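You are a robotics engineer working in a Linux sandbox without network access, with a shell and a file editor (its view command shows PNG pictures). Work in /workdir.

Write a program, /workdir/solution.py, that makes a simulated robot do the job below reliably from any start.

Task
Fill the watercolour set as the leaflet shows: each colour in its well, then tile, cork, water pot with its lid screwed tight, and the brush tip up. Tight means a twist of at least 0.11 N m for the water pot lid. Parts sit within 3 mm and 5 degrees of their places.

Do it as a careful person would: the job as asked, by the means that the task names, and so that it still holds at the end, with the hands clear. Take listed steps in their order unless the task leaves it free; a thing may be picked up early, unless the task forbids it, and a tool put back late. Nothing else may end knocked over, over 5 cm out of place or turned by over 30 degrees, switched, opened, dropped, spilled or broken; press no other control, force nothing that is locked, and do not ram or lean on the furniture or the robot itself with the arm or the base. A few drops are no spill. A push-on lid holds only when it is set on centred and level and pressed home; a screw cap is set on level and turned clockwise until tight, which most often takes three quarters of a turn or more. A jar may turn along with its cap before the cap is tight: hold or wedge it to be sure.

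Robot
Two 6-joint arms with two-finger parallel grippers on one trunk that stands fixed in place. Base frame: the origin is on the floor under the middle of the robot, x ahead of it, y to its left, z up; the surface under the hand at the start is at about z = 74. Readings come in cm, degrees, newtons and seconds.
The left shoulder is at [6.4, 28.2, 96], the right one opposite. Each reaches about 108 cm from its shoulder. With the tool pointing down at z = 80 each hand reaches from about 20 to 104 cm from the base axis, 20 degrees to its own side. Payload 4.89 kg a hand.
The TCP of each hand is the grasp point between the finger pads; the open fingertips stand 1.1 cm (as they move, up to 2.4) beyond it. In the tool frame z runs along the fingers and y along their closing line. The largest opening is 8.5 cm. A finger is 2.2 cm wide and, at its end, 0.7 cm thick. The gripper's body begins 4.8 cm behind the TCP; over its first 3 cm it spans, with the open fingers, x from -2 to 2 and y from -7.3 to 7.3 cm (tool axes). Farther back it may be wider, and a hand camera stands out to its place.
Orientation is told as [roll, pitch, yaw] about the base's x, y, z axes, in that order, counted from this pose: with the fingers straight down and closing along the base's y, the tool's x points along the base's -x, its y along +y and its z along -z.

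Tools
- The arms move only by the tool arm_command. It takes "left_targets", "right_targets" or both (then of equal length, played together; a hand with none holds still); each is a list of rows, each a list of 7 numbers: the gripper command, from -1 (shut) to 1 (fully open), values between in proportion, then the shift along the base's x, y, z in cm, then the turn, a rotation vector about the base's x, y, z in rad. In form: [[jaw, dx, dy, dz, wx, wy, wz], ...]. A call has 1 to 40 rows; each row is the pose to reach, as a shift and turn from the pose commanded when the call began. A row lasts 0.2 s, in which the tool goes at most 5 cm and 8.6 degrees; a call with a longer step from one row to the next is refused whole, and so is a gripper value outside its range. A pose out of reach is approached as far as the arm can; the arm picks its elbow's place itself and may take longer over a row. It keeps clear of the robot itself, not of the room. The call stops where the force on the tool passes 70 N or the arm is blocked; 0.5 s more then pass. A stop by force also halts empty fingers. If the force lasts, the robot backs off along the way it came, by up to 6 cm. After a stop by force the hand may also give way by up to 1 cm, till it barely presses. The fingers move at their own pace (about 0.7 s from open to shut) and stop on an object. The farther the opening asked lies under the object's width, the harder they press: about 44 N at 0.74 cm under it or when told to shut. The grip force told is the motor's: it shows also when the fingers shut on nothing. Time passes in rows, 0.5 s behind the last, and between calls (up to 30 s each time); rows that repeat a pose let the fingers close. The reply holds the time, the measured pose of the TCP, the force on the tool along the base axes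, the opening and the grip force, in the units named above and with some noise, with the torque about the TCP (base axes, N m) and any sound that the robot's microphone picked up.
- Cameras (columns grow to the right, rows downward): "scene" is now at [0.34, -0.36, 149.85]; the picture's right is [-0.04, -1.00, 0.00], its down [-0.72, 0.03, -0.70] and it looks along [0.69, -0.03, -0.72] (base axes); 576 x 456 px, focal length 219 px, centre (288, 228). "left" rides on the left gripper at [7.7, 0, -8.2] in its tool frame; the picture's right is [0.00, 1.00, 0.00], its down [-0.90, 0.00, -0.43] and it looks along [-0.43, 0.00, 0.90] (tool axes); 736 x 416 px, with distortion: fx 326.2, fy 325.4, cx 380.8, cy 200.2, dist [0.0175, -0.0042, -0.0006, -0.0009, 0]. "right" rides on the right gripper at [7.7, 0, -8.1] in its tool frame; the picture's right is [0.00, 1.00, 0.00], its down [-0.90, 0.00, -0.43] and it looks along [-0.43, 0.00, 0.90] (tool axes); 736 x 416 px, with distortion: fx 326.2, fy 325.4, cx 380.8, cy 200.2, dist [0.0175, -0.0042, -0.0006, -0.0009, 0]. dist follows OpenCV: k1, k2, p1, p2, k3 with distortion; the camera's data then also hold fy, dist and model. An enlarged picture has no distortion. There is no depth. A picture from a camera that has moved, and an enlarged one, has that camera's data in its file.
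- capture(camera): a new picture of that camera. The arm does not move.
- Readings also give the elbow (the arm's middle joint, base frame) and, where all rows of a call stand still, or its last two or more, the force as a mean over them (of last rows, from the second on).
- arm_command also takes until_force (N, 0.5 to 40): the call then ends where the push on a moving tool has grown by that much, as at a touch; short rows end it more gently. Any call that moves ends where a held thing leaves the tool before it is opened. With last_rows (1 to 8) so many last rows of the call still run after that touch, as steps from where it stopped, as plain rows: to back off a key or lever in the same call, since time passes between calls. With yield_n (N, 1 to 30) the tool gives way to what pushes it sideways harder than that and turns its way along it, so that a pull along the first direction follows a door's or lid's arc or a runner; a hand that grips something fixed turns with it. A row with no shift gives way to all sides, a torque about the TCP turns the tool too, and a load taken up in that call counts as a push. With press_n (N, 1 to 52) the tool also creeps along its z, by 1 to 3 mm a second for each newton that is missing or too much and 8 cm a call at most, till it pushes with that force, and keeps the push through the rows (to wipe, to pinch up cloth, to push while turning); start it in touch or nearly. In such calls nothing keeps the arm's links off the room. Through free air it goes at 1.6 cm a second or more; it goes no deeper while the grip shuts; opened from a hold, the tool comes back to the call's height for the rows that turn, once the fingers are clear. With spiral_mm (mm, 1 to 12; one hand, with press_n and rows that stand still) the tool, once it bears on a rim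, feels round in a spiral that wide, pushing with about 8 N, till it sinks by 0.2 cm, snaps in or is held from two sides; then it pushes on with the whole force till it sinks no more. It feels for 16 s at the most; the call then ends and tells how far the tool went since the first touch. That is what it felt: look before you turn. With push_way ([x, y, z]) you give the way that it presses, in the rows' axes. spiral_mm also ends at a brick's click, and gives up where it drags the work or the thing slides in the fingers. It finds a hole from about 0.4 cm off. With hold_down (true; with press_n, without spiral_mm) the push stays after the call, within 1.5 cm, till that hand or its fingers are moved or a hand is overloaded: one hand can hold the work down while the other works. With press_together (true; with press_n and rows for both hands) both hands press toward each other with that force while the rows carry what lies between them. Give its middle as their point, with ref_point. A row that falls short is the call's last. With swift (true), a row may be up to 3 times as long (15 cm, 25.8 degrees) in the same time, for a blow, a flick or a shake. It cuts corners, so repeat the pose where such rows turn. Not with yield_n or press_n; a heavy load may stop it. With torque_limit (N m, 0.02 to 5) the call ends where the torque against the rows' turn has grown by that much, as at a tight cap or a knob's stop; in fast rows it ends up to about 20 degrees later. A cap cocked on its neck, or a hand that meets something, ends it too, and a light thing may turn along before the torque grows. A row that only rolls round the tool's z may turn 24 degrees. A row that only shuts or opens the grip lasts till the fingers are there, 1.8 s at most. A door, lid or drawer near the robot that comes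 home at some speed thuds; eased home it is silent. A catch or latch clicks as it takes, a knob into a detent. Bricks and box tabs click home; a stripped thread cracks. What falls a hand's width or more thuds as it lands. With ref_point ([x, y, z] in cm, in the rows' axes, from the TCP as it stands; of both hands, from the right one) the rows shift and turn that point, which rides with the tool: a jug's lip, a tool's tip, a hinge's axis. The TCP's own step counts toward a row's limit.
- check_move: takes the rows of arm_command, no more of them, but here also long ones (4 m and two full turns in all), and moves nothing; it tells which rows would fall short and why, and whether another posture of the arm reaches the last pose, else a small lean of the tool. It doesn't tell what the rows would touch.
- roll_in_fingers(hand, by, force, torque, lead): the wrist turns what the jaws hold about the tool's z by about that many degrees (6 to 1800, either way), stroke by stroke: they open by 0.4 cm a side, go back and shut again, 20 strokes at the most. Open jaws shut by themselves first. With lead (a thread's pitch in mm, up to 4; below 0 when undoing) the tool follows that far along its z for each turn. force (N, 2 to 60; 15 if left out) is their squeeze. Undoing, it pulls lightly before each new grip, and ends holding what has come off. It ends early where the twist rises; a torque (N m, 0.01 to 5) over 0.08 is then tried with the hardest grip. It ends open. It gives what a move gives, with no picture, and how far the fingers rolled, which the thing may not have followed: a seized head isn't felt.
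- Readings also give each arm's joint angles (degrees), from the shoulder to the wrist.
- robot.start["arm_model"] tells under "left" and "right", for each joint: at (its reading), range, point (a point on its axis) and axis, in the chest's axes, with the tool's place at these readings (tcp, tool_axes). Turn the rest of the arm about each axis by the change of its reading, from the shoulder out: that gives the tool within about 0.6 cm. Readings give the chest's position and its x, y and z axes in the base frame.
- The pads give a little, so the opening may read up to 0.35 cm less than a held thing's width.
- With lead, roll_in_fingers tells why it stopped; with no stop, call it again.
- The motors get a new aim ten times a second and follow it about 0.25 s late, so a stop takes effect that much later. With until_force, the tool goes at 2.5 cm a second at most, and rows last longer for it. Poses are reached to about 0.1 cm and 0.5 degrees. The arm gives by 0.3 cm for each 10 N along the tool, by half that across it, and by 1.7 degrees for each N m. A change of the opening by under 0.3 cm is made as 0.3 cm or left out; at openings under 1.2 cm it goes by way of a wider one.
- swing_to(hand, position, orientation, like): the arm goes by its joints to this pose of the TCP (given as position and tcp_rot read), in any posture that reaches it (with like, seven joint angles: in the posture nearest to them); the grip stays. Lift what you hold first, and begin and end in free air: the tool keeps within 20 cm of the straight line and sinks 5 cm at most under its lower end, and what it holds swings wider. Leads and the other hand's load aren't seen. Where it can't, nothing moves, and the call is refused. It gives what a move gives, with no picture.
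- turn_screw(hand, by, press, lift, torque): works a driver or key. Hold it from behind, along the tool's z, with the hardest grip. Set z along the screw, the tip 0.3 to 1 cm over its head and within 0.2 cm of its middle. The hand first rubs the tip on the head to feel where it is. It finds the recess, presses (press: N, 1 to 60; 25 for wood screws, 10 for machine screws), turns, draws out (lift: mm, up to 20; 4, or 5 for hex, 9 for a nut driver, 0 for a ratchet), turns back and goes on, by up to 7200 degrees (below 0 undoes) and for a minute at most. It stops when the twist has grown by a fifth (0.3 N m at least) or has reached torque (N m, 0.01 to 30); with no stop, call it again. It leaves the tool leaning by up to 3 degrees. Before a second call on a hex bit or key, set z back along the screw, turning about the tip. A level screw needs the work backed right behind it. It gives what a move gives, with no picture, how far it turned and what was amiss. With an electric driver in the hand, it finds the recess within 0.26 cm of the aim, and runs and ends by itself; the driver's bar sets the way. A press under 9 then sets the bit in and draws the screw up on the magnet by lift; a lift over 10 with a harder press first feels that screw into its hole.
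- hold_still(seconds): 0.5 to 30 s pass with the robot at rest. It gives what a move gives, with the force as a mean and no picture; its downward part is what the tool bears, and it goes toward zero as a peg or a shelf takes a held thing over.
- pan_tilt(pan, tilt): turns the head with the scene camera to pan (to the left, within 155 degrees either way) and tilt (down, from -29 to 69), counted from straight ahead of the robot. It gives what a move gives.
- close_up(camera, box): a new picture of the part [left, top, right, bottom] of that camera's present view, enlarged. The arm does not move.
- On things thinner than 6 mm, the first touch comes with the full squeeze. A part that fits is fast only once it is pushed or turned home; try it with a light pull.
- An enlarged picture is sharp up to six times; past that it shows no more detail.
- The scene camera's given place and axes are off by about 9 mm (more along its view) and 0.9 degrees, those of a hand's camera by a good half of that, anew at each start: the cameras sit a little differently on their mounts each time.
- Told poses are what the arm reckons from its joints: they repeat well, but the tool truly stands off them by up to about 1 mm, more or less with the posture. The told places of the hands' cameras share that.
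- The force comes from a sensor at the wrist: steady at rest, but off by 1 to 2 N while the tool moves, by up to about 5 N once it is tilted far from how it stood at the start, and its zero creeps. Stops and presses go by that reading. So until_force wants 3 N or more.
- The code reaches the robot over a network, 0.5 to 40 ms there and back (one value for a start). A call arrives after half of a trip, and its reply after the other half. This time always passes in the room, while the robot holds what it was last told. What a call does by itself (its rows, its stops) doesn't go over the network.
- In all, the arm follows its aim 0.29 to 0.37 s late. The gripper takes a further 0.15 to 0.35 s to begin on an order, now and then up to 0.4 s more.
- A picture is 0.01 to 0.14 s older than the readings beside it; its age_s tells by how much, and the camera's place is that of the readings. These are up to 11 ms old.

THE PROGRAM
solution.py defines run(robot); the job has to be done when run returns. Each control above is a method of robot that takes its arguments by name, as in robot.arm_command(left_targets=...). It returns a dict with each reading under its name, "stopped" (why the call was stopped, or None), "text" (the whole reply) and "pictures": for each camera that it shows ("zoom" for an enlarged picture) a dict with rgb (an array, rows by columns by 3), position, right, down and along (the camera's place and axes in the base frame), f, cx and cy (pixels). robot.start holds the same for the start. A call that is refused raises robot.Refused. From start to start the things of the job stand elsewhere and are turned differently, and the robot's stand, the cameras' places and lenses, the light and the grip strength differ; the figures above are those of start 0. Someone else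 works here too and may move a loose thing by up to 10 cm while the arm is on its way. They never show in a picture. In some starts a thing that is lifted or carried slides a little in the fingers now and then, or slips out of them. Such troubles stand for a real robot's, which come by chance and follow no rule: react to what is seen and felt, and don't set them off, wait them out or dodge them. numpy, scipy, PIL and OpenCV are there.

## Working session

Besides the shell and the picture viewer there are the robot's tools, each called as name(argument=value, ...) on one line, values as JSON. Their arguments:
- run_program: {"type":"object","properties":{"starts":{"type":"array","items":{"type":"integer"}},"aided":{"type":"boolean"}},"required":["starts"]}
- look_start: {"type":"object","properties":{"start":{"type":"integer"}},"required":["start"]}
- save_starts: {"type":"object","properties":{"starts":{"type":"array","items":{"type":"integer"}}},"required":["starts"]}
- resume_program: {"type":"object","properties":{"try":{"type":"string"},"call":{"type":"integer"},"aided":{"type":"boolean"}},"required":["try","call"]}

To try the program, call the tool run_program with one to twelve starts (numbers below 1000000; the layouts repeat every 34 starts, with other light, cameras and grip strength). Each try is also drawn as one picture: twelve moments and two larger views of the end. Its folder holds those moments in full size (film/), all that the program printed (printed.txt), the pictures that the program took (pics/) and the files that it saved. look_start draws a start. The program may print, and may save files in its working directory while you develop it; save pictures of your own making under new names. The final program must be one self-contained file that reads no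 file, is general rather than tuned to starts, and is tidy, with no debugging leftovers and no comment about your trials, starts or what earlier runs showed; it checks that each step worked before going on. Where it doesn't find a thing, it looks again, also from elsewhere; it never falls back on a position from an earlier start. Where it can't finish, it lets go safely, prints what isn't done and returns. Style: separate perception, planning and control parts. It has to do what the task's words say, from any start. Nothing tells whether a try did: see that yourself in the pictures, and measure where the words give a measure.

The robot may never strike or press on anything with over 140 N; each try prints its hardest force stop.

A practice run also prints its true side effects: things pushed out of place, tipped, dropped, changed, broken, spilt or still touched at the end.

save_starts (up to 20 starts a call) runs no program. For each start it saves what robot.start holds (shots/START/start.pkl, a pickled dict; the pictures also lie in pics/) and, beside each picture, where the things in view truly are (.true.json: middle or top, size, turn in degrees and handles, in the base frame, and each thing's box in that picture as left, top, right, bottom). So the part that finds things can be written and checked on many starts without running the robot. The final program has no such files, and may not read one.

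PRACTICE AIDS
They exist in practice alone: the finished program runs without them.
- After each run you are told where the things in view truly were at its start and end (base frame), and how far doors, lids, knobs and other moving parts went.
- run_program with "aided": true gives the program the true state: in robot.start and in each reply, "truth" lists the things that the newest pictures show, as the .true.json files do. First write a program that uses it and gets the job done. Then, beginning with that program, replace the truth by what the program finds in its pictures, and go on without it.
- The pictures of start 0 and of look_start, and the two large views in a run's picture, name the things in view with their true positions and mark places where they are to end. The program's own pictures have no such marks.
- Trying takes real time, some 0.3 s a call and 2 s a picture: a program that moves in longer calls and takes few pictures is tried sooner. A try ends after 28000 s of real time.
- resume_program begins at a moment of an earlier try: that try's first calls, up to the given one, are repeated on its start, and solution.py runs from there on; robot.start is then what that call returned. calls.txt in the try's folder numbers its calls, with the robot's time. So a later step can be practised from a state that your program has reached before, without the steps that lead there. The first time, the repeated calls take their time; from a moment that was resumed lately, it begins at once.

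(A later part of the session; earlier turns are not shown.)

run_program(starts=[3021,3022,3023,3024,3025,3026,3027,3028,3029,3030,3031,3032])

```text
start 3021: the program ran to its end; ended at 728 s after 415 calls; force stops 0; side effects: none; picture: runs/031_start3021/film.png
truly, at the start (base frame, cm): pan holder middle [59.6, -12.0, 76.0], turned -90.0 degrees; yellow paint pan middle [52.2, -31.0, 75.7], turned 95.0 degrees; orange paint pan middle [54.6, 30.8, 74.8], turned 173.0 degrees; red paint pan middle [55.1, -53.2, 75.4], turned 146.0 degrees; pink paint pan middle [37.3, 2.9, 74.8], turned -100.0 degrees; purple paint pan middle [36.2, -27.3, 74.8], turned 6.0 degrees; blue paint pan middle [46.3, 26.1, 75.2], turned 176.0 degrees; teal paint pan middle [65.7, 6.9, 75.7], turned -48.0 degrees; green paint pan middle [49.4, -48.5, 75.7], turned 17.0 degrees; brown paint pan middle [62.1, 17.5, 75.7], turned 129.0 degrees; beige paint pan middle [66.8, -38.3, 75.7], turned -125.0 degrees; grey paint pan middle [76.5, -30.4, 75.7], turned 142.0 degrees; black paint pan middle [55.8, 17.5, 75.7], turned 165.0 degrees; mixing tile middle [74.8, 17.7, 75.7], turned 7.0 degrees; cork dabbing block middle [75.7, 6.0, 76.0], turned -51.0 degrees; square water pot middle [76.0, -49.7, 76.9], turned 65.0 degrees
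truly, at the end (base frame, cm): pan holder middle [59.7, -11.9, 76.0], turned -90.0 degrees; yellow paint pan middle [66.1, -0.9, 77.2], turned 90.0 degrees; orange paint pan middle [66.1, -5.3, 77.2], turned 90.0 degrees; red paint pan middle [66.1, -9.7, 77.2], turned -90.0 degrees; pink paint pan middle [66.1, -14.1, 77.2], turned -91.0 degrees; purple paint pan middle [66.1, -18.5, 77.2], turned 90.0 degrees; blue paint pan middle [66.1, -22.9, 77.2], turned 90.0 degrees; teal paint pan middle [60.6, -1.0, 77.2], turned -90.0 degrees; green paint pan middle [60.5, -5.3, 77.2], turned 90.0 degrees; brown paint pan middle [60.5, -9.8, 77.2], turned 90.0 degrees; beige paint pan middle [60.5, -14.1, 77.2], turned -90.0 degrees; grey paint pan middle [60.5, -18.5, 77.2], turned 90.0 degrees; black paint pan middle [60.5, -22.9, 77.2], turned 90.0 degrees; mixing tile middle [54.1, -3.8, 77.2], turned -90.0 degrees; cork dabbing block middle [54.1, -12.1, 77.5], turned -90.0 degrees; square water pot middle [54.1, -18.5, 78.4], turned 89.0 degrees
red: the hand didn't arrive (stopped in row 19 (right hand): the held thing left the tool; the commanded pose is now the measured one); looking again
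blue: the hand didn't arrive (stopped in row 7 (right hand): the held thing left the tool; the commanded pose is now the measured one); looking again
pink: the part isn't where it was measured; looking again
The set is filled.
real 762 cpu 68

start 3022: the program ran to its end; ended at 716 s after 357 calls; force stops 0; side effects: none; picture: runs/031_start3022/film.png
truly, at the start (base frame, cm): pan holder middle [79.6, -7.0, 76.0], turned -90.0 degrees; yellow paint pan middle [73.7, -43.6, 75.7], turned -68.0 degrees; orange paint pan middle [99.7, 17.2, 75.2], turned -1.0 degrees; red paint pan middle [88.8, -32.8, 75.7], turned -149.0 degrees; pink paint pan middle [76.5, 13.0, 75.7], turned 107.0 degrees; purple paint pan middle [57.4, -24.1, 74.8], turned -9.0 degrees; blue paint pan middle [70.0, 26.4, 75.7], turned -104.0 degrees; teal paint pan middle [85.0, 11.5, 75.7], turned 138.0 degrees; green paint pan middle [66.1, -38.7, 74.8], turned 6.0 degrees; brown paint pan middle [89.4, 33.6, 75.5], turned 45.0 degrees; beige paint pan middle [87.2, -46.0, 75.7], turned -172.0 degrees; grey paint pan middle [94.2, -26.4, 75.7], turned -11.0 degrees; black paint pan middle [77.9, 22.3, 75.7], turned 104.0 degrees; mixing tile middle [95.9, 27.7, 75.7], turned -86.0 degrees; cork dabbing block middle [93.9, -19.3, 76.0], turned 157.0 degrees; square water pot middle [98.3, -35.9, 76.9], turned 14.0 degrees
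truly, at the end (base frame, cm): pan holder middle [79.7, -7.0, 76.0], turned -90.0 degrees; yellow paint pan middle [86.1, 4.1, 77.2], turned -90.0 degrees; orange paint pan middle [86.1, -0.3, 77.2], turned -89.0 degrees; red paint pan middle [86.1, -4.7, 77.2], turned -90.0 degrees; pink paint pan middle [86.1, -9.1, 77.2], turned 90.0 degrees; purple paint pan middle [86.1, -13.5, 77.2], turned -90.0 degrees; blue paint pan middle [86.1, -18.0, 77.2], turned -90.0 degrees; teal paint pan middle [80.5, 4.0, 77.2], turned 90.0 degrees; green paint pan middle [80.5, -0.4, 77.2], turned 90.0 degrees; brown paint pan middle [80.5, -4.7, 77.2], turned 90.0 degrees; beige paint pan middle [80.5, -9.2, 77.2], turned -90.0 degrees; grey paint pan middle [80.5, -13.5, 77.2], turned -90.0 degrees; black paint pan middle [80.5, -18.0, 77.2], turned 90.0 degrees; mixing tile middle [74.1, 1.2, 77.2], turned -90.0 degrees; cork dabbing block middle [74.1, -7.2, 77.5], turned 90.0 degrees; square water pot middle [74.1, -13.6, 78.4], turned -1.0 degrees
The set is filled.
real 686 cpu 54

start 3023: the program ran to its end; ended at 665 s after 344 calls; force stops 0; side effects: none; picture: runs/031_start3023/film.png
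truly, at the start (base frame, cm): pan holder middle [74.6, -12.0, 76.0], turned -90.0 degrees; yellow paint pan middle [64.7, -37.0, 75.7], turned 128.0 degrees; orange paint pan middle [92.1, 19.1, 75.7], turned 124.0 degrees; red paint pan middle [84.6, -49.9, 75.7], turned -27.0 degrees; pink paint pan middle [51.7, 0.9, 74.8], turned 6.0 degrees; purple paint pan middle [51.5, -33.0, 74.8], turned 16.0 degrees; blue paint pan middle [69.3, 24.0, 75.7], turned 179.0 degrees; teal paint pan middle [88.1, -2.5, 75.7], turned -38.0 degrees; green paint pan middle [56.6, -26.4, 74.8], turned -115.0 degrees; brown paint pan middle [74.8, 19.3, 75.7], turned 19.0 degrees; beige paint pan middle [73.8, -54.7, 74.8], turned -9.0 degrees; grey paint pan middle [90.6, -25.7, 75.7], turned -179.0 degrees; black paint pan middle [64.5, 13.0, 75.7], turned -25.0 degrees; mixing tile middle [82.5, 23.1, 75.7], turned 88.0 degrees; cork dabbing block middle [86.7, 10.8, 76.0], turned 91.0 degrees; square water pot middle [94.7, -44.9, 76.7], turned 117.0 degrees
truly, at the end (base frame, cm): pan holder middle [74.7, -12.0, 76.0], turned -90.0 degrees; yellow paint pan middle [81.1, -1.0, 77.2], turned 90.0 degrees; orange paint pan middle [81.1, -5.4, 77.2], turned 90.0 degrees; red paint pan middle [81.1, -9.8, 77.2], turned -90.0 degrees; pink paint pan middle [81.1, -14.2, 77.2], turned -90.0 degrees; purple paint pan middle [81.1, -18.5, 77.2], turned 90.0 degrees; blue paint pan middle [81.1, -22.9, 77.2], turned 90.0 degrees; teal paint pan middle [75.5, -1.0, 77.2], turned -90.0 degrees; green paint pan middle [75.5, -5.4, 77.2], turned -91.0 degrees; brown paint pan middle [75.5, -9.8, 77.2], turned 90.0 degrees; beige paint pan middle [75.5, -14.2, 77.2], turned 90.0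 degrees; grey paint pan middle [75.5, -18.6, 77.2], turned 90.0 degrees; black paint pan middle [75.5, -23.0, 77.2], turned -90.0 degrees; mixing tile middle [69.1, -3.8, 77.2], turned 90.0 degrees; cork dabbing block middle [69.0, -12.2, 77.5], turned 90.0 degrees; square water pot middle [69.1, -18.6, 78.4], turned 89.0 degrees
The set is filled.
real 660 cpu 55

start 3024: the program ran to its end; ended at 738 s after 376 calls; force stops 0; side effects: none; picture: runs/031_start3024/film.png
truly, at the start (base frame, cm): pan holder middle [79.6, -12.0, 76.0], turned -90.0 degrees; yellow paint pan middle [70.3, -37.0, 75.7], turned -57.0 degrees; orange paint pan middle [81.3, 26.3, 75.7], turned -155.0 degrees; red paint pan middle [88.9, -46.5, 75.7], turned 131.0 degrees; pink paint pan middle [65.0, -1.6, 74.8], turned 129.0 degrees; purple paint pan middle [58.1, -25.7, 74.8], turned -106.0 degrees; blue paint pan middle [75.5, 21.8, 75.7], turned -55.0 degrees; teal paint pan middle [80.6, 8.0, 75.7], turned -94.0 degrees; green paint pan middle [52.1, -34.1, 74.8], turned 106.0 degrees; brown paint pan middle [81.9, 19.0, 75.7], turned -172.0 degrees; beige paint pan middle [86.3, -40.1, 75.7], turned 71.0 degrees; grey paint pan middle [93.2, -26.2, 75.7], turned 65.0 degrees; black paint pan middle [72.0, 29.3, 75.2], turned 93.0 degrees; mixing tile middle [93.6, 23.5, 75.7], turned -64.0 degrees; cork dabbing block middle [93.8, 10.1, 76.0], turned -173.0 degrees; square water pot middle [76.1, -54.8, 76.0], turned 85.0 degrees
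truly, at the end (base frame, cm): pan holder middle [79.7, -12.0, 76.0], turned -90.0 degrees; yellow paint pan middle [86.1, -1.0, 77.2], turned -90.0 degrees; orange paint pan middle [86.1, -5.4, 77.2], turned -90.0 degrees; red paint pan middle [86.1, -9.8, 77.2], turned 90.0 degrees; pink paint pan middle [86.0, -14.2, 77.2], turned 90.0 degrees; purple paint pan middle [86.1, -18.6, 77.2], turned -90.0 degrees; blue paint pan middle [86.1, -22.9, 77.2], turned -90.0 degrees; teal paint pan middle [80.5, -1.0, 77.2], turned -91.0 degrees; green paint pan middle [80.4, -5.4, 77.2], turned 90.0 degrees; brown paint pan middle [80.5, -9.7, 77.2], turned -90.0 degrees; beige paint pan middle [80.5, -14.2, 77.2], turned 90.0 degrees; grey paint pan middle [80.5, -18.5, 77.2], turned 90.0 degrees; black paint pan middle [80.5, -23.0, 77.2], turned 90.0 degrees; mixing tile middle [74.1, -3.8, 77.2], turned -90.0 degrees; cork dabbing block middle [74.1, -12.2, 77.5], turned 90.0 degrees; square water pot middle [74.1, -18.6, 78.4], turned 89.0 degrees
pot: the hand didn't arrive (stopped in row 9 (right hand): the held thing left the tool; the commanded pose is now the measured one); looking again
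The set is filled.
real 713 cpu 72

start 3025: the program ran to its end; ended at 655 s after 354 calls; force stops 0; side effects: none; picture: runs/031_start3025/film.png
truly, at the start (base frame, cm): pan holder middle [69.6, -17.0, 76.0], turned -90.0 degrees; yellow paint pan middle [64.3, -48.2, 75.7], turned 167.0 degrees; orange paint pan middle [87.7, 8.6, 75.7], turned 5.0 degrees; red paint pan middle [74.1, -59.5, 74.8], turned -7.0 degrees; pink paint pan middle [51.6, -1.8, 74.8], turned -73.0 degrees; purple paint pan middle [60.4, -37.7, 75.7], turned 176.0 degrees; blue paint pan middle [65.4, 15.7, 75.7], turned -166.0 degrees; teal paint pan middle [75.4, 1.6, 75.7], turned -162.0 degrees; green paint pan middle [56.4, -51.8, 75.3], turned -165.0 degrees; brown paint pan middle [73.6, 21.7, 75.7], turned 105.0 degrees; beige paint pan middle [74.4, -50.3, 75.7], turned -23.0 degrees; grey paint pan middle [85.9, -32.3, 75.7], turned 141.0 degrees; black paint pan middle [67.4, 22.3, 75.7], turned 97.0 degrees; mixing tile middle [73.7, 11.2, 75.7], turned -98.0 degrees; cork dabbing block middle [82.0, 4.8, 76.0], turned -93.0 degrees; square water pot middle [89.5, -52.6, 76.8], turned 70.0 degrees
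truly, at the end (base frame, cm): pan holder middle [69.7, -17.0, 76.0], turned -90.0 degrees; yellow paint pan middle [76.0, -6.0, 77.2], turned -90.0 degrees; orange paint pan middle [76.1, -10.3, 77.2], turned -90.0 degrees; red paint pan middle [76.0, -14.8, 77.2], turned 90.0 degrees; pink paint pan middle [76.0, -19.1, 77.2], turned -90.0 degrees; purple paint pan middle [76.1, -23.5, 77.2], turned -90.0 degrees; blue paint pan middle [76.1, -27.9, 77.2], turned 90.0 degrees; teal paint pan middle [70.4, -6.0, 77.2], turned 90.0 degrees; green paint pan middle [70.5, -10.4, 77.2], turned -90.0 degrees; brown paint pan middle [70.4, -14.7, 77.2], turned 90.0 degrees; beige paint pan middle [70.4, -19.2, 77.2], turned -90.0 degrees; grey paint pan middle [70.4, -23.6, 77.2], turned 90.0 degrees; black paint pan middle [70.5, -27.9, 77.2], turned 90.0 degrees; mixing tile middle [64.1, -8.7, 77.2], turned -90.0 degrees; cork dabbing block middle [64.1, -17.2, 77.5], turned -90.0 degrees; square water pot middle [64.1, -23.6, 78.4], turned 89.0 degrees
green: the hand didn't arrive (stopped in row 11 (right hand): the held thing left the tool; the commanded pose is now the measured one); looking again
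The set is filled.
real 674 cpu 56

start 3026: the program ran to its end; ended at 696 s after 361 calls; force stops 0; side effects: none; picture: runs/031_start3026/film.png
truly, at the start (base frame, cm): pan holder middle [79.6, -7.0, 76.0], turned -90.0 degrees; yellow paint pan middle [62.3, -22.1, 74.8], turned -135.0 degrees; orange paint pan middle [70.2, 35.3, 74.8], turned 50.0 degrees; red paint pan middle [66.8, -48.8, 74.8], turned 32.0 degrees; pink paint pan middle [56.4, 3.0, 74.8], turned -101.0 degrees; purple paint pan middle [67.7, -41.3, 75.7], turned 174.0 degrees; blue paint pan middle [66.1, 18.1, 75.3], turned 124.0 degrees; teal paint pan middle [81.9, 13.5, 75.7], turned -82.0 degrees; green paint pan middle [74.8, -39.8, 75.7], turned -178.0 degrees; brown paint pan middle [80.9, 35.3, 74.8], turned -126.0 degrees; beige paint pan middle [87.3, -47.7, 75.5], turned -53.0 degrees; grey paint pan middle [92.7, -18.5, 75.7], turned 75.0 degrees; black paint pan middle [78.7, 27.1, 75.7], turned 4.0 degrees; mixing tile middle [91.8, 26.0, 75.7], turned -112.0 degrees; cork dabbing block middle [91.7, 14.6, 76.0], turned 14.0 degrees; square water pot middle [82.8, -33.2, 76.9], turned -160.0 degrees
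truly, at the end (base frame, cm): pan holder middle [79.7, -7.0, 76.0], turned -90.0 degrees; yellow paint pan middle [86.2, 4.0, 77.2], turned -90.0 degrees; orange paint pan middle [86.1, -0.4, 77.2], turned 90.0 degrees; red paint pan middle [86.1, -4.8, 77.2], turned 90.0 degrees; pink paint pan middle [86.2, -9.2, 77.2], turned -90.0 degrees; purple paint pan middle [86.2, -13.6, 77.2], turned -90.0 degrees; blue paint pan middle [86.1, -18.0, 77.2], turned 90.0 degrees; teal paint pan middle [80.5, 4.0, 77.2], turned -90.0 degrees; green paint pan middle [80.6, -0.4, 77.2], turned -90.0 degrees; brown paint pan middle [80.5, -4.8, 77.2], turned -90.0 degrees; beige paint pan middle [80.6, -9.2, 77.2], turned -90.0 degrees; grey paint pan middle [80.6, -13.6, 77.2], turned 90.0 degrees; black paint pan middle [80.5, -18.0, 77.2], turned 90.0 degrees; mixing tile middle [74.2, 1.2, 77.2], turned 90.0 degrees; cork dabbing block middle [74.1, -7.2, 77.5], turned 90.0 degrees; square water pot middle [74.1, -13.6, 78.4], turned 179.0 degrees
beige: the part didn't come up; looking again
The set is filled.
real 697 cpu 55

start 3027: the program ran to its end; ended at 711 s after 368 calls; force stops 0; side effects: none; picture: runs/031_start3027/film.png
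truly, at the start (base frame, cm): pan holder middle [79.6, -12.0, 76.0], turned -90.0 degrees; yellow paint pan middle [59.3, -23.6, 74.8], turned 144.0 degrees; orange paint pan middle [83.3, 22.2, 75.7], turned -116.0 degrees; red paint pan middle [82.7, -44.0, 75.7], turned -128.0 degrees; pink paint pan middle [66.1, -14.2, 75.3], turned 21.0 degrees; purple paint pan middle [59.8, -37.0, 74.8], turned 145.0 degrees; blue paint pan middle [72.8, 27.1, 75.7], turned -87.0 degrees; teal paint pan middle [94.2, 1.1, 75.7], turned 95.0 degrees; green paint pan middle [61.1, -30.7, 74.8], turned -91.0 degrees; brown paint pan middle [83.2, 30.5, 74.8], turned -127.0 degrees; beige paint pan middle [92.3, -53.2, 75.2], turned -94.0 degrees; grey paint pan middle [85.4, -30.4, 75.7], turned 8.0 degrees; black paint pan middle [72.6, 13.2, 75.7], turned 114.0 degrees; mixing tile middle [96.9, 21.5, 75.7], turned -110.0 degrees; cork dabbing block middle [89.2, 8.4, 76.0], turned 175.0 degrees; square water pot middle [84.2, -53.9, 76.5], turned -92.0 degrees
truly, at the end (base frame, cm): pan holder middle [79.6, -12.0, 76.0], turned -90.0 degrees; yellow paint pan middle [86.0, -1.0, 77.2], turned 90.0 degrees; orange paint pan middle [86.1, -5.4, 77.2], turned -90.0 degrees; red paint pan middle [86.0, -9.8, 77.2], turned -90.0 degrees; pink paint pan middle [86.0, -14.2, 77.2], turned 90.0 degrees; purple paint pan middle [86.0, -18.5, 77.2], turned 90.0 degrees; blue paint pan middle [86.1, -22.9, 77.2], turned -90.0 degrees; teal paint pan middle [80.5, -1.0, 77.2], turned 90.0 degrees; green paint pan middle [80.4, -5.3, 77.2], turned -90.0 degrees; brown paint pan middle [80.4, -9.8, 77.2], turned -90.0 degrees; beige paint pan middle [80.4, -14.1, 77.2], turned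 -90.0 degrees; grey paint pan middle [80.4, -18.5, 77.2], turned 90.0 degrees; black paint pan middle [80.5, -23.0, 77.2], turned 90.0 degrees; mixing tile middle [74.0, -3.8, 77.2], turned 90.0 degrees; cork dabbing block middle [74.0, -12.2, 77.5], turned 90.0 degrees; square water pot middle [74.0, -18.6, 78.4], turned -91.0 degrees
beige: the hand didn't arrive (stopped in row 11 (right hand): the held thing left the tool; the commanded pose is now the measured one); looking again
The set is filled.
real 725 cpu 59

start 3028: the program ran to its end; ended at 768 s after 419 calls; force stops 0; side effects: none; picture: runs/031_start3028/film.png
truly, at the start (base frame, cm): pan holder middle [74.6, -17.0, 76.0], turned -90.0 degrees; yellow paint pan middle [61.5, -30.8, 75.3], turned -8.0 degrees; orange paint pan middle [86.0, 7.3, 75.7], turned -112.0 degrees; red paint pan middle [92.8, -51.9, 75.7], turned 73.0 degrees; pink paint pan middle [61.8, 7.0, 75.4], turned -78.0 degrees; purple paint pan middle [64.0, -44.8, 75.7], turned 46.0 degrees; blue paint pan middle [61.3, 14.0, 75.3], turned -98.0 degrees; teal paint pan middle [81.3, 1.4, 75.7], turned 15.0 degrees; green paint pan middle [51.2, -38.8, 74.8], turned 130.0 degrees; brown paint pan middle [94.9, 8.7, 75.2], turned -175.0 degrees; beige paint pan middle [85.8, -59.3, 74.8], turned -72.0 degrees; grey paint pan middle [88.7, -35.6, 75.7], turned -132.0 degrees; black paint pan middle [72.4, 24.4, 75.3], turned 57.0 degrees; mixing tile middle [89.7, 16.7, 75.7], turned 173.0 degrees; cork dabbing block middle [89.9, -5.8, 76.0], turned 48.0 degrees; square water pot middle [76.9, -59.2, 76.6], turned -32.0 degrees
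truly, at the end (base frame, cm): pan holder middle [74.7, -17.0, 76.0], turned -90.0 degrees; yellow paint pan middle [81.1, -6.0, 77.2], turned 90.0 degrees; orange paint pan middle [81.1, -10.3, 77.2], turned -90.0 degrees; red paint pan middle [81.2, -14.8, 77.2], turned 90.0 degrees; pink paint pan middle [81.1, -19.1, 77.2], turned -90.0 degrees; purple paint pan middle [81.2, -23.6, 77.2], turned 90.0 degrees; blue paint pan middle [81.2, -28.0, 77.2], turned -90.0 degrees; teal paint pan middle [75.5, -6.0, 77.2], turned -90.0 degrees; green paint pan middle [75.5, -10.4, 77.2], turned 90.0 degrees; brown paint pan middle [75.5, -14.8, 77.2], turned 90.0 degrees; beige paint pan middle [75.5, -19.2, 77.2], turned -90.0 degrees; grey paint pan middle [75.6, -23.6, 77.2], turned -90.0 degrees; black paint pan middle [75.6, -28.0, 77.2], turned 90.0 degrees; mixing tile middle [69.1, -8.8, 77.2], turned 91.0 degrees; cork dabbing block middle [69.1, -17.2, 77.5], turned 90.0 degrees; square water pot middle [69.1, -23.6, 78.4], turned -1.0 degrees
tile: the part doesn't sit in its place; looking again
tile: the part doesn't sit in its place; looking again
The set is filled.
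real 760 cpu 64

start 3029: the program ran to its end; ended at 719 s after 385 calls; force stops 0; side effects: none; picture: runs/031_start3029/film.png
truly, at the start (base frame, cm): pan holder middle [74.6, -17.0, 76.0], turned -90.0 degrees; yellow paint pan middle [52.6, -51.0, 74.8], turned -52.0 degrees; orange paint pan middle [76.1, 21.4, 75.7], turned 90.0 degrees; red paint pan middle [86.2, -58.3, 75.2], turned 96.0 degrees; pink paint pan middle [54.5, -7.5, 74.8], turned -169.0 degrees; purple paint pan middle [64.9, -52.7, 75.7], turned -36.0 degrees; blue paint pan middle [57.8, 12.1, 74.8], turned 43.0 degrees; teal paint pan middle [81.3, 5.8, 75.7], turned -105.0 degrees; green paint pan middle [61.2, -39.7, 75.2], turned 178.0 degrees; brown paint pan middle [86.7, 22.1, 75.7], turned -142.0 degrees; beige paint pan middle [77.5, -59.6, 74.8], turned 88.0 degrees; grey paint pan middle [84.0, -35.2, 75.7], turned 143.0 degrees; black paint pan middle [68.2, 14.6, 75.7], turned 86.0 degrees; mixing tile middle [94.8, 13.8, 75.5], turned 105.0 degrees; cork dabbing block middle [88.5, 3.0, 76.0], turned 142.0 degrees; square water pot middle [76.9, -50.7, 76.9], turned -79.0 degrees
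truly, at the end (base frame, cm): pan holder middle [74.7, -17.0, 76.0], turned -90.0 degrees; yellow paint pan middle [81.1, -6.0, 77.2], turned -90.0 degrees; orange paint pan middle [81.1, -10.4, 77.2], turned 90.0 degrees; red paint pan middle [81.1, -14.8, 77.2], turned -90.0 degrees; pink paint pan middle [81.1, -19.1, 77.2], turned 90.0 degrees; purple paint pan middle [81.1, -23.6, 77.2], turned -90.0 degrees; blue paint pan middle [81.1, -28.0, 77.2], turned 90.0 degrees; teal paint pan middle [75.5, -6.0, 77.2], turned -89.0 degrees; green paint pan middle [75.5, -10.4, 77.2], turned -90.0 degrees; brown paint pan middle [75.5, -14.8, 77.2], turned -90.0 degrees; beige paint pan middle [75.5, -19.2, 77.2], turned 90.0 degrees; grey paint pan middle [75.5, -23.6, 77.2], turned 90.0 degrees; black paint pan middle [75.5, -28.0, 77.2], turned 90.0 degrees; mixing tile middle [69.1, -8.8, 77.2], turned 90.0 degrees; cork dabbing block middle [69.1, -17.2, 77.5], turned 90.0 degrees; square water pot middle [69.1, -23.6, 78.4], turned -91.0 degrees
lid: the hand didn't arrive (stopped in row 12 (right hand): the held thing left the tool; the commanded pose is now the measured one); looking again
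The set is filled.
real 724 cpu 54

start 3030: the program ran to its end; ended at 656 s after 344 calls; force stops 0; side effects: none; picture: runs/031_start3030/film.png
truly, at the start (base frame, cm): pan holder middle [79.6, -12.0, 76.0], turned -90.0 degrees; yellow paint pan middle [74.4, -43.7, 75.7], turned -136.0 degrees; orange paint pan middle [99.4, 14.7, 75.4], turned 133.0 degrees; red paint pan middle [90.8, -50.6, 75.7], turned -90.0 degrees; pink paint pan middle [72.6, 8.0, 75.7], turned -94.0 degrees; purple paint pan middle [71.0, -49.3, 75.7], turned 94.0 degrees; blue paint pan middle [68.8, 26.8, 75.7], turned 156.0 degrees; teal paint pan middle [80.6, 8.0, 75.7], turned -94.0 degrees; green paint pan middle [57.2, -25.9, 74.8], turned -15.0 degrees; brown paint pan middle [84.5, 14.1, 75.7], turned 108.0 degrees; beige paint pan middle [80.5, -50.4, 75.7], turned -128.0 degrees; grey paint pan middle [93.0, -27.6, 75.7], turned -135.0 degrees; black paint pan middle [58.8, 13.6, 74.8], turned 166.0 degrees; mixing tile middle [93.3, 26.4, 75.7], turned -102.0 degrees; cork dabbing block middle [94.4, -1.2, 76.0], turned -55.0 degrees; square water pot middle [88.1, -37.3, 76.9], turned 26.0 degrees
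truly, at the end (base frame, cm): pan holder middle [79.6, -12.0, 76.0], turned -90.0 degrees; yellow paint pan middle [86.0, -1.0, 77.2], turned -90.0 degrees; orange paint pan middle [86.0, -5.4, 77.2], turned 90.0 degrees; red paint pan middle [86.0, -9.8, 77.2], turned -90.0 degrees; pink paint pan middle [86.0, -14.2, 77.2], turned -90.0 degrees; purple paint pan middle [86.1, -18.6, 77.2], turned 90.0 degrees; blue paint pan middle [86.0, -23.0, 77.2], turned 90.0 degrees; teal paint pan middle [80.4, -1.0, 77.2], turned -89.0 degrees; green paint pan middle [80.4, -5.4, 77.2], turned 90.0 degrees; brown paint pan middle [80.4, -9.8, 77.2], turned 90.0 degrees; beige paint pan middle [80.4, -14.2, 77.2], turned -91.0 degrees; grey paint pan middle [80.4, -18.6, 77.2], turned -90.0 degrees; black paint pan middle [80.4, -23.0, 77.2], turned 89.0 degrees; mixing tile middle [74.0, -3.7, 77.2], turned 90.0 degrees; cork dabbing block middle [74.0, -12.2, 77.5], turned -90.0 degrees; square water pot middle [74.0, -18.6, 78.4], turned -1.0 degrees
The set is filled.
real 664 cpu 50

start 3031: the program ran to its end; ended at 770 s after 397 calls; force stops 0; side effects: none; picture: runs/031_start3031/film.png
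truly, at the start (base frame, cm): pan holder middle [79.6, -12.0, 76.0], turned -90.0 degrees; yellow paint pan middle [58.0, -38.1, 74.8], turned 83.0 degrees; orange paint pan middle [82.2, 25.2, 75.7], turned -131.0 degrees; red paint pan middle [91.7, -53.4, 75.3], turned 30.0 degrees; pink paint pan middle [61.6, -8.1, 74.8], turned -3.0 degrees; purple paint pan middle [58.1, -29.0, 74.8], turned -174.0 degrees; blue paint pan middle [66.3, 17.3, 74.8], turned -180.0 degrees; teal paint pan middle [80.6, 8.0, 75.7], turned -94.0 degrees; green paint pan middle [71.6, -43.1, 75.7], turned 39.0 degrees; brown paint pan middle [89.2, 20.9, 75.7], turned -9.0 degrees; beige paint pan middle [78.6, -51.7, 75.7], turned -173.0 degrees; grey paint pan middle [84.8, -30.6, 75.7], turned 53.0 degrees; black paint pan middle [74.1, 26.2, 75.7], turned -19.0 degrees; mixing tile middle [92.0, 11.7, 75.7], turned -129.0 degrees; cork dabbing block middle [96.6, 2.5, 76.0], turned -13.0 degrees; square water pot middle [100.5, -48.7, 76.6], turned 169.0 degrees
truly, at the end (base frame, cm): pan holder middle [79.7, -12.0, 76.0], turned -90.0 degrees; yellow paint pan middle [86.0, -1.0, 77.2], turned 90.0 degrees; orange paint pan middle [86.0, -5.4, 77.2], turned -90.0 degrees; red paint pan middle [86.0, -9.8, 77.2], turned 89.0 degrees; pink paint pan middle [86.1, -14.2, 77.2], turned -90.0 degrees; purple paint pan middle [86.1, -18.6, 77.2], turned -90.0 degrees; blue paint pan middle [86.0, -23.1, 77.2], turned -90.0 degrees; teal paint pan middle [80.4, -1.1, 77.2], turned -90.0 degrees; green paint pan middle [80.4, -5.4, 77.2], turned 90.0 degrees; brown paint pan middle [80.5, -9.8, 77.2], turned -89.0 degrees; beige paint pan middle [80.4, -14.2, 77.2], turned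 -90.0 degrees; grey paint pan middle [80.4, -18.6, 77.2], turned 90.0 degrees; black paint pan middle [80.5, -23.0, 77.2], turned -90.0 degrees; mixing tile middle [74.0, -3.8, 77.2], turned 90.0 degrees; cork dabbing block middle [74.0, -12.2, 77.5], turned -90.0 degrees; square water pot middle [74.1, -18.6, 78.4], turned 179.0 degrees
The set is filled.
real 767 cpu 67

start 3032: the program ran to its end; ended at 668 s after 355 calls; force stops 0; side effects: none; picture: runs/031_start3032/film.png
truly, at the start (base frame, cm): pan holder middle [69.6, -17.0, 76.0], turned -90.0 degrees; yellow paint pan middle [51.6, -49.8, 74.8], turned -76.0 degrees; orange paint pan middle [74.1, 9.1, 75.7], turned -97.0 degrees; red paint pan middle [78.0, -47.3, 75.7], turned 30.0 degrees; pink paint pan middle [52.0, -12.6, 74.8], turned -130.0 degrees; purple paint pan middle [56.1, -43.5, 75.3], turned -93.0 degrees; blue paint pan middle [50.0, 9.6, 74.8], turned -68.0 degrees; teal paint pan middle [75.0, 4.1, 75.7], turned 106.0 degrees; green paint pan middle [62.6, -39.9, 75.7], turned -40.0 degrees; brown paint pan middle [78.0, 21.9, 75.7], turned -77.0 degrees; beige paint pan middle [72.8, -46.7, 75.7], turned 179.0 degrees; grey paint pan middle [82.9, -6.2, 75.7], turned 124.0 degrees; black paint pan middle [68.1, 12.0, 75.7], turned 125.0 degrees; mixing tile middle [84.7, 13.4, 75.7], turned -15.0 degrees; cork dabbing block middle [84.2, 1.4, 76.0], turned 6.0 degrees; square water pot middle [81.1, -54.4, 76.9], turned -105.0 degrees
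truly, at the end (base frame, cm): pan holder middle [69.7, -17.0, 76.0], turned -90.0 degrees; yellow paint pan middle [76.1, -6.0, 77.2], turned -90.0 degrees; orange paint pan middle [76.1, -10.5, 77.2], turned -90.0 degrees; red paint pan middle [76.1, -14.8, 77.2], turned 90.0 degrees; pink paint pan middle [76.1, -19.2, 77.2], turned -90.0 degrees; purple paint pan middle [76.2, -23.6, 77.2], turned -89.0 degrees; blue paint pan middle [76.2, -28.1, 77.2], turned -90.0 degrees; teal paint pan middle [70.5, -6.0, 77.2], turned 90.0 degrees; green paint pan middle [70.5, -10.5, 77.2], turned -90.0 degrees; brown paint pan middle [70.5, -14.8, 77.2], turned -90.0 degrees; beige paint pan middle [70.6, -19.3, 77.2], turned -90.0 degrees; grey paint pan middle [70.6, -23.7, 77.2], turned 90.0 degrees; black paint pan middle [70.6, -28.0, 77.2], turned 90.0 degrees; mixing tile middle [64.1, -8.8, 77.2], turned -90.0 degrees; cork dabbing block middle [64.1, -17.2, 77.5], turned -90.0 degrees; square water pot middle [64.1, -23.7, 78.4], turned -91.0 degrees
orange: the part isn't where it was measured; looking again
The set is filled.
real 672 cpu 57
```

```bash
cd /workdir && grep -n -B14 -A14 "didn't come up" runs/031_start3026/notes.txt | cut -c1-260; echo ------; awk '/transfer tile/{f=1} f{print} /transfer cork/{if(f) exit}' runs/031_start3028/notes.txt | cut -c1-260
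```

```text
121-202: last look [1.00 0.94 0.90] 0.90 [-0.0 0.2 -0.0mm -0.0 -0.1 0.0d]
122-204: gripped 2.60 2.60 36.50 [-0.3 -0.3 0.5mm 0.2 0.1 -0.1d]
123-207: in hand [0.81] [-0.3 -0.0 0.0mm 0.0 -0.0 -0.0d] [0.06 0.01]
124-207: holder [0.87] [-1.4 0.0 0.1mm 0.1 -0.1 0.0d]
125-208:   text arm_command stopped in row 18 (right hand): the force on the tool changed by as much as was asked; the commanded pose now lies on the row's line, as far along as the tool got
126-208: down [-0.40 -0.40 0.90] [0.5 -0.1 1.5mm 0.1 0.0 0.1d]
127-211: holder [0.86] [0.1 -0.0 -0.2mm 0.1 -0.1 -0.0d]
128-211: seated grey 0.89 0.88 [0.5 -0.1 0.1mm 0.0 0.1 0.2d] [-0.3 -0.2 0.8mm -0.1 1.3 0.3d]
129-215: inspect pan(87.34,-47.68,75.42 h33 t23) [1.00 0.99] pan(87.19,-47.64,75.47 h34 t20)
130-215: colours [[1 beige] [39 brown]]
131-215: transfer beige right 4.11 4.40 2.60 <87.2,-48.4,77.5 h-146 z[0.01, 0.35, -0.94]> None [0.00 0.00 0.00]
132-217: last look [1.00 0.99 0.96] 0.97 [0.3 0.2 0.1mm 0.0 -0.0 -0.1d]
133-219: gripped 2.60 2.60 37.30 [-0.0 -0.1 -0.0mm 0.1 -0.0 -0.3d]
134-220:   text arm_command stopped in row 4 (right hand): the held thing left the tool; the commanded pose is now the measured one
135:220: PRINT beige: the part didn't come up; looking again
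136-230: seen [[beige pan(87.22,-48.02,75.36 h-157 t22) 0.96 2.70]]
137-230: dropped [[pan(78.57,-17.59,78.70 h179 t3) 0.61]] explained 10 11
138-234: inspect pan(87.22,-48.02,75.36 h-157 t22) [1.00 1.00] pan(87.16,-47.99,75.34 h-157 t18)
139-234: colours [[1 beige] [39 brown]]
140-234: transfer beige right 3.95 4.40 2.60 <87.2,-48.7,77.4 h-157 z[0.01, 0.32, -0.95]> None [0.00 0.00 0.00]
141-236: last look [1.00 1.00 0.94] 0.94 [-0.1 -0.1 0.1mm 0.1 -0.1 -0.2d]
142-238: gripped 2.60 2.60 37.10 [-0.4 -0.1 -0.0mm -0.2 -0.1 0.1d]
143-241: in hand [0.79] [0.8 0.0 0.0mm -0.0 -0.3 -0.2d] [0.06 0.01]
144-241: holder [0.92] [0.4 0.1 -0.2mm 0.1 -0.0 -0.0d]
145-242:   text arm_command stopped in row 18 (right hand): the force on the tool changed by as much as was asked; the commanded pose now lies on the row's line, as far along as the tool got
146-242: down [-0.50 0.00 0.50] [-0.2 0.0 2.1mm -0.0 0.1 0.1d]
147-245: holder [0.87] [-0.4 -0.0 0.3mm 0.0 -0.1 -0.0d]
148-245: seated beige 0.88 0.86 [0.5 -0.1 0.1mm -0.0 0.1 0.1d] [-0.2 -0.0 0.6mm 0.1 1.3 0.2d]
149-250: inspect tile(91.59,26.06,75.85 h-22 t1) [0.94 0.97] tile(91.81,26.04,75.81 h-22 t0)
------
256: transfer tile left 2.55 6.80 5.00 <89.6,16.7,77.6 h173 z[0.0, -0.0, -1.0]> None [0.00 0.00 0.00]
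258: last look [0.96 0.91 0.98] 0.98 [-0.2 0.0 -0.0mm 0.2 0.2 -0.0d]
260: gripped 5.00 5.00 22.00 [0.2 0.6 -0.3mm -0.1 -0.3 0.0d]
263: in hand [0.93] [0.4 -0.0 0.1mm 0.1 -0.0 -0.0d] [0.01 0.02]
263: holder [0.77] [-0.4 0.1 -0.0mm 0.1 0.0 -0.1d]
264:   text arm_command stopped in row 13 (left hand): the force on the tool changed by as much as was asked; the commanded pose now lies on the row's line, as far along as the tool got
264: down [0.20 0.30 0.90] [0.3 -0.5 7.7mm -0.1 0.1 -0.3d]
265: spiral {} [-1.60 1.40 6.20] [0.6 -0.2 3.9mm -0.3 0.1 -0.4d]
268: holder [0.77] [-0.1 0.1 -0.3mm 0.0 0.0 -0.0d]
268: seated tile 0.47 0.61 [-0.8 -0.6 0.0mm -0.0 0.0 -1.0d] [0.8 0.5 4.0mm 0.2 -3.3 0.7d]
268: PRINT tile: the part doesn't sit in its place; looking again
280: gone tile(68.91,-8.88,77.18 h-1 t0)
280: seen [[tile tile(68.65,-8.93,77.94 h180 t5) 0.85 0.00]]
280: dropped [] explained 12 12
284: inspect tile(68.65,-8.93,77.94 h180 t5) [0.97 1.00] tile(68.94,-8.93,77.65 h180 t5)
284: colours [[8 beige] [8 black]]
284: transfer tile left 4.60 6.80 5.00 <68.9,-8.8,79.4 h90 z[0.01, -0.08, -1.0]> None [0.00 0.00 0.00]
286: last look [0.97 1.00 0.46] 0.99 [0.4 -0.0 0.0mm -0.1 0.2 -0.0d]
288: gripped 5.00 5.00 21.50 [0.0 0.4 0.3mm -0.1 0.2 -0.1d]
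291: in hand [0.93] [0.8 -0.0 0.1mm 0.2 0.1 0.1d] [0.01 0.01]
291: holder [0.82] [-0.0 0.0 0.2mm 0.1 0.0 -0.0d]
292:   text arm_command stopped in row 11 (left hand): the force on the tool changed by as much as was asked; the commanded pose now lies on the row's line, as far along as the tool got
292: down [0.20 -0.10 0.80] [-0.1 -0.6 8.1mm -0.1 -0.0 0.3d]
293: spiral {} [-1.70 1.70 5.40] [0.4 -0.3 4.0mm -0.3 0.1 0.1d]
296: holder [0.76] [0.1 -0.1 0.0mm 0.0 0.0 0.0d]
296: seated tile 0.50 0.66 [0.7 -0.6 0.0mm -0.0 -0.0 1.0d] [0.7 0.5 4.1mm 0.5 -3.6 1.1d]
296: PRINT tile: the part doesn't sit in its place; looking again
308: seen []
308: dropped [] explained 12 12
312: inspect tile(69.01,-8.78,77.60 h1 t4) [0.97 1.00] tile(68.93,-8.95,77.68 h0 t5)
312: colours [[8 beige] [8 black]]
312: transfer tile left 4.54 6.80 5.00 <68.9,-8.8,79.4 h90 z[0.01, -0.08, -1.0]> None [0.00 0.00 0.00]
314: last look [0.97 1.00 0.95] 0.99 [0.4 -0.0 -0.1mm -0.1 0.3 -0.0d]
316: gripped 5.00 5.00 21.90 [0.0 -0.2 0.3mm -0.2 -0.1 0.3d]
319: in hand [0.92] [0.7 -0.0 0.3mm 0.0 0.0 0.0d] [0.01 0.01]
319: holder [0.76] [0.1 0.1 0.1mm 0.1 0.0 0.0d]
320:   text arm_command stopped in row 16 (left hand): the force on the tool changed by as much as was asked; the commanded pose now lies on the row's line, as far along as the tool got
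320: down [-0.20 0.40 -0.90] [0.3 0.5 3.8mm 0.1 -0.2 0.1d]
323: holder [0.74] [-0.3 -0.2 0.1mm -0.0 0.1 0.0d]
323: seated tile 0.94 0.94 [-0.2 -0.1 0.6mm -0.4 -0.0 0.6d] [-0.2 0.3 1.5mm -0.1 -0.0 0.6d]
328: inspect cork(89.69,-5.77,76.17 h139 t0) [0.93 0.87] cork(89.94,-5.82,76.03 h138 t0)
328: colours [[8 beige] [8 black]]
328: transfer cork right 5.21 5.40 3.60 <89.7,-5.6,78.3 h138 z[0.1, -0.09, -0.99]> None [0.00 0.00 0.00]
```

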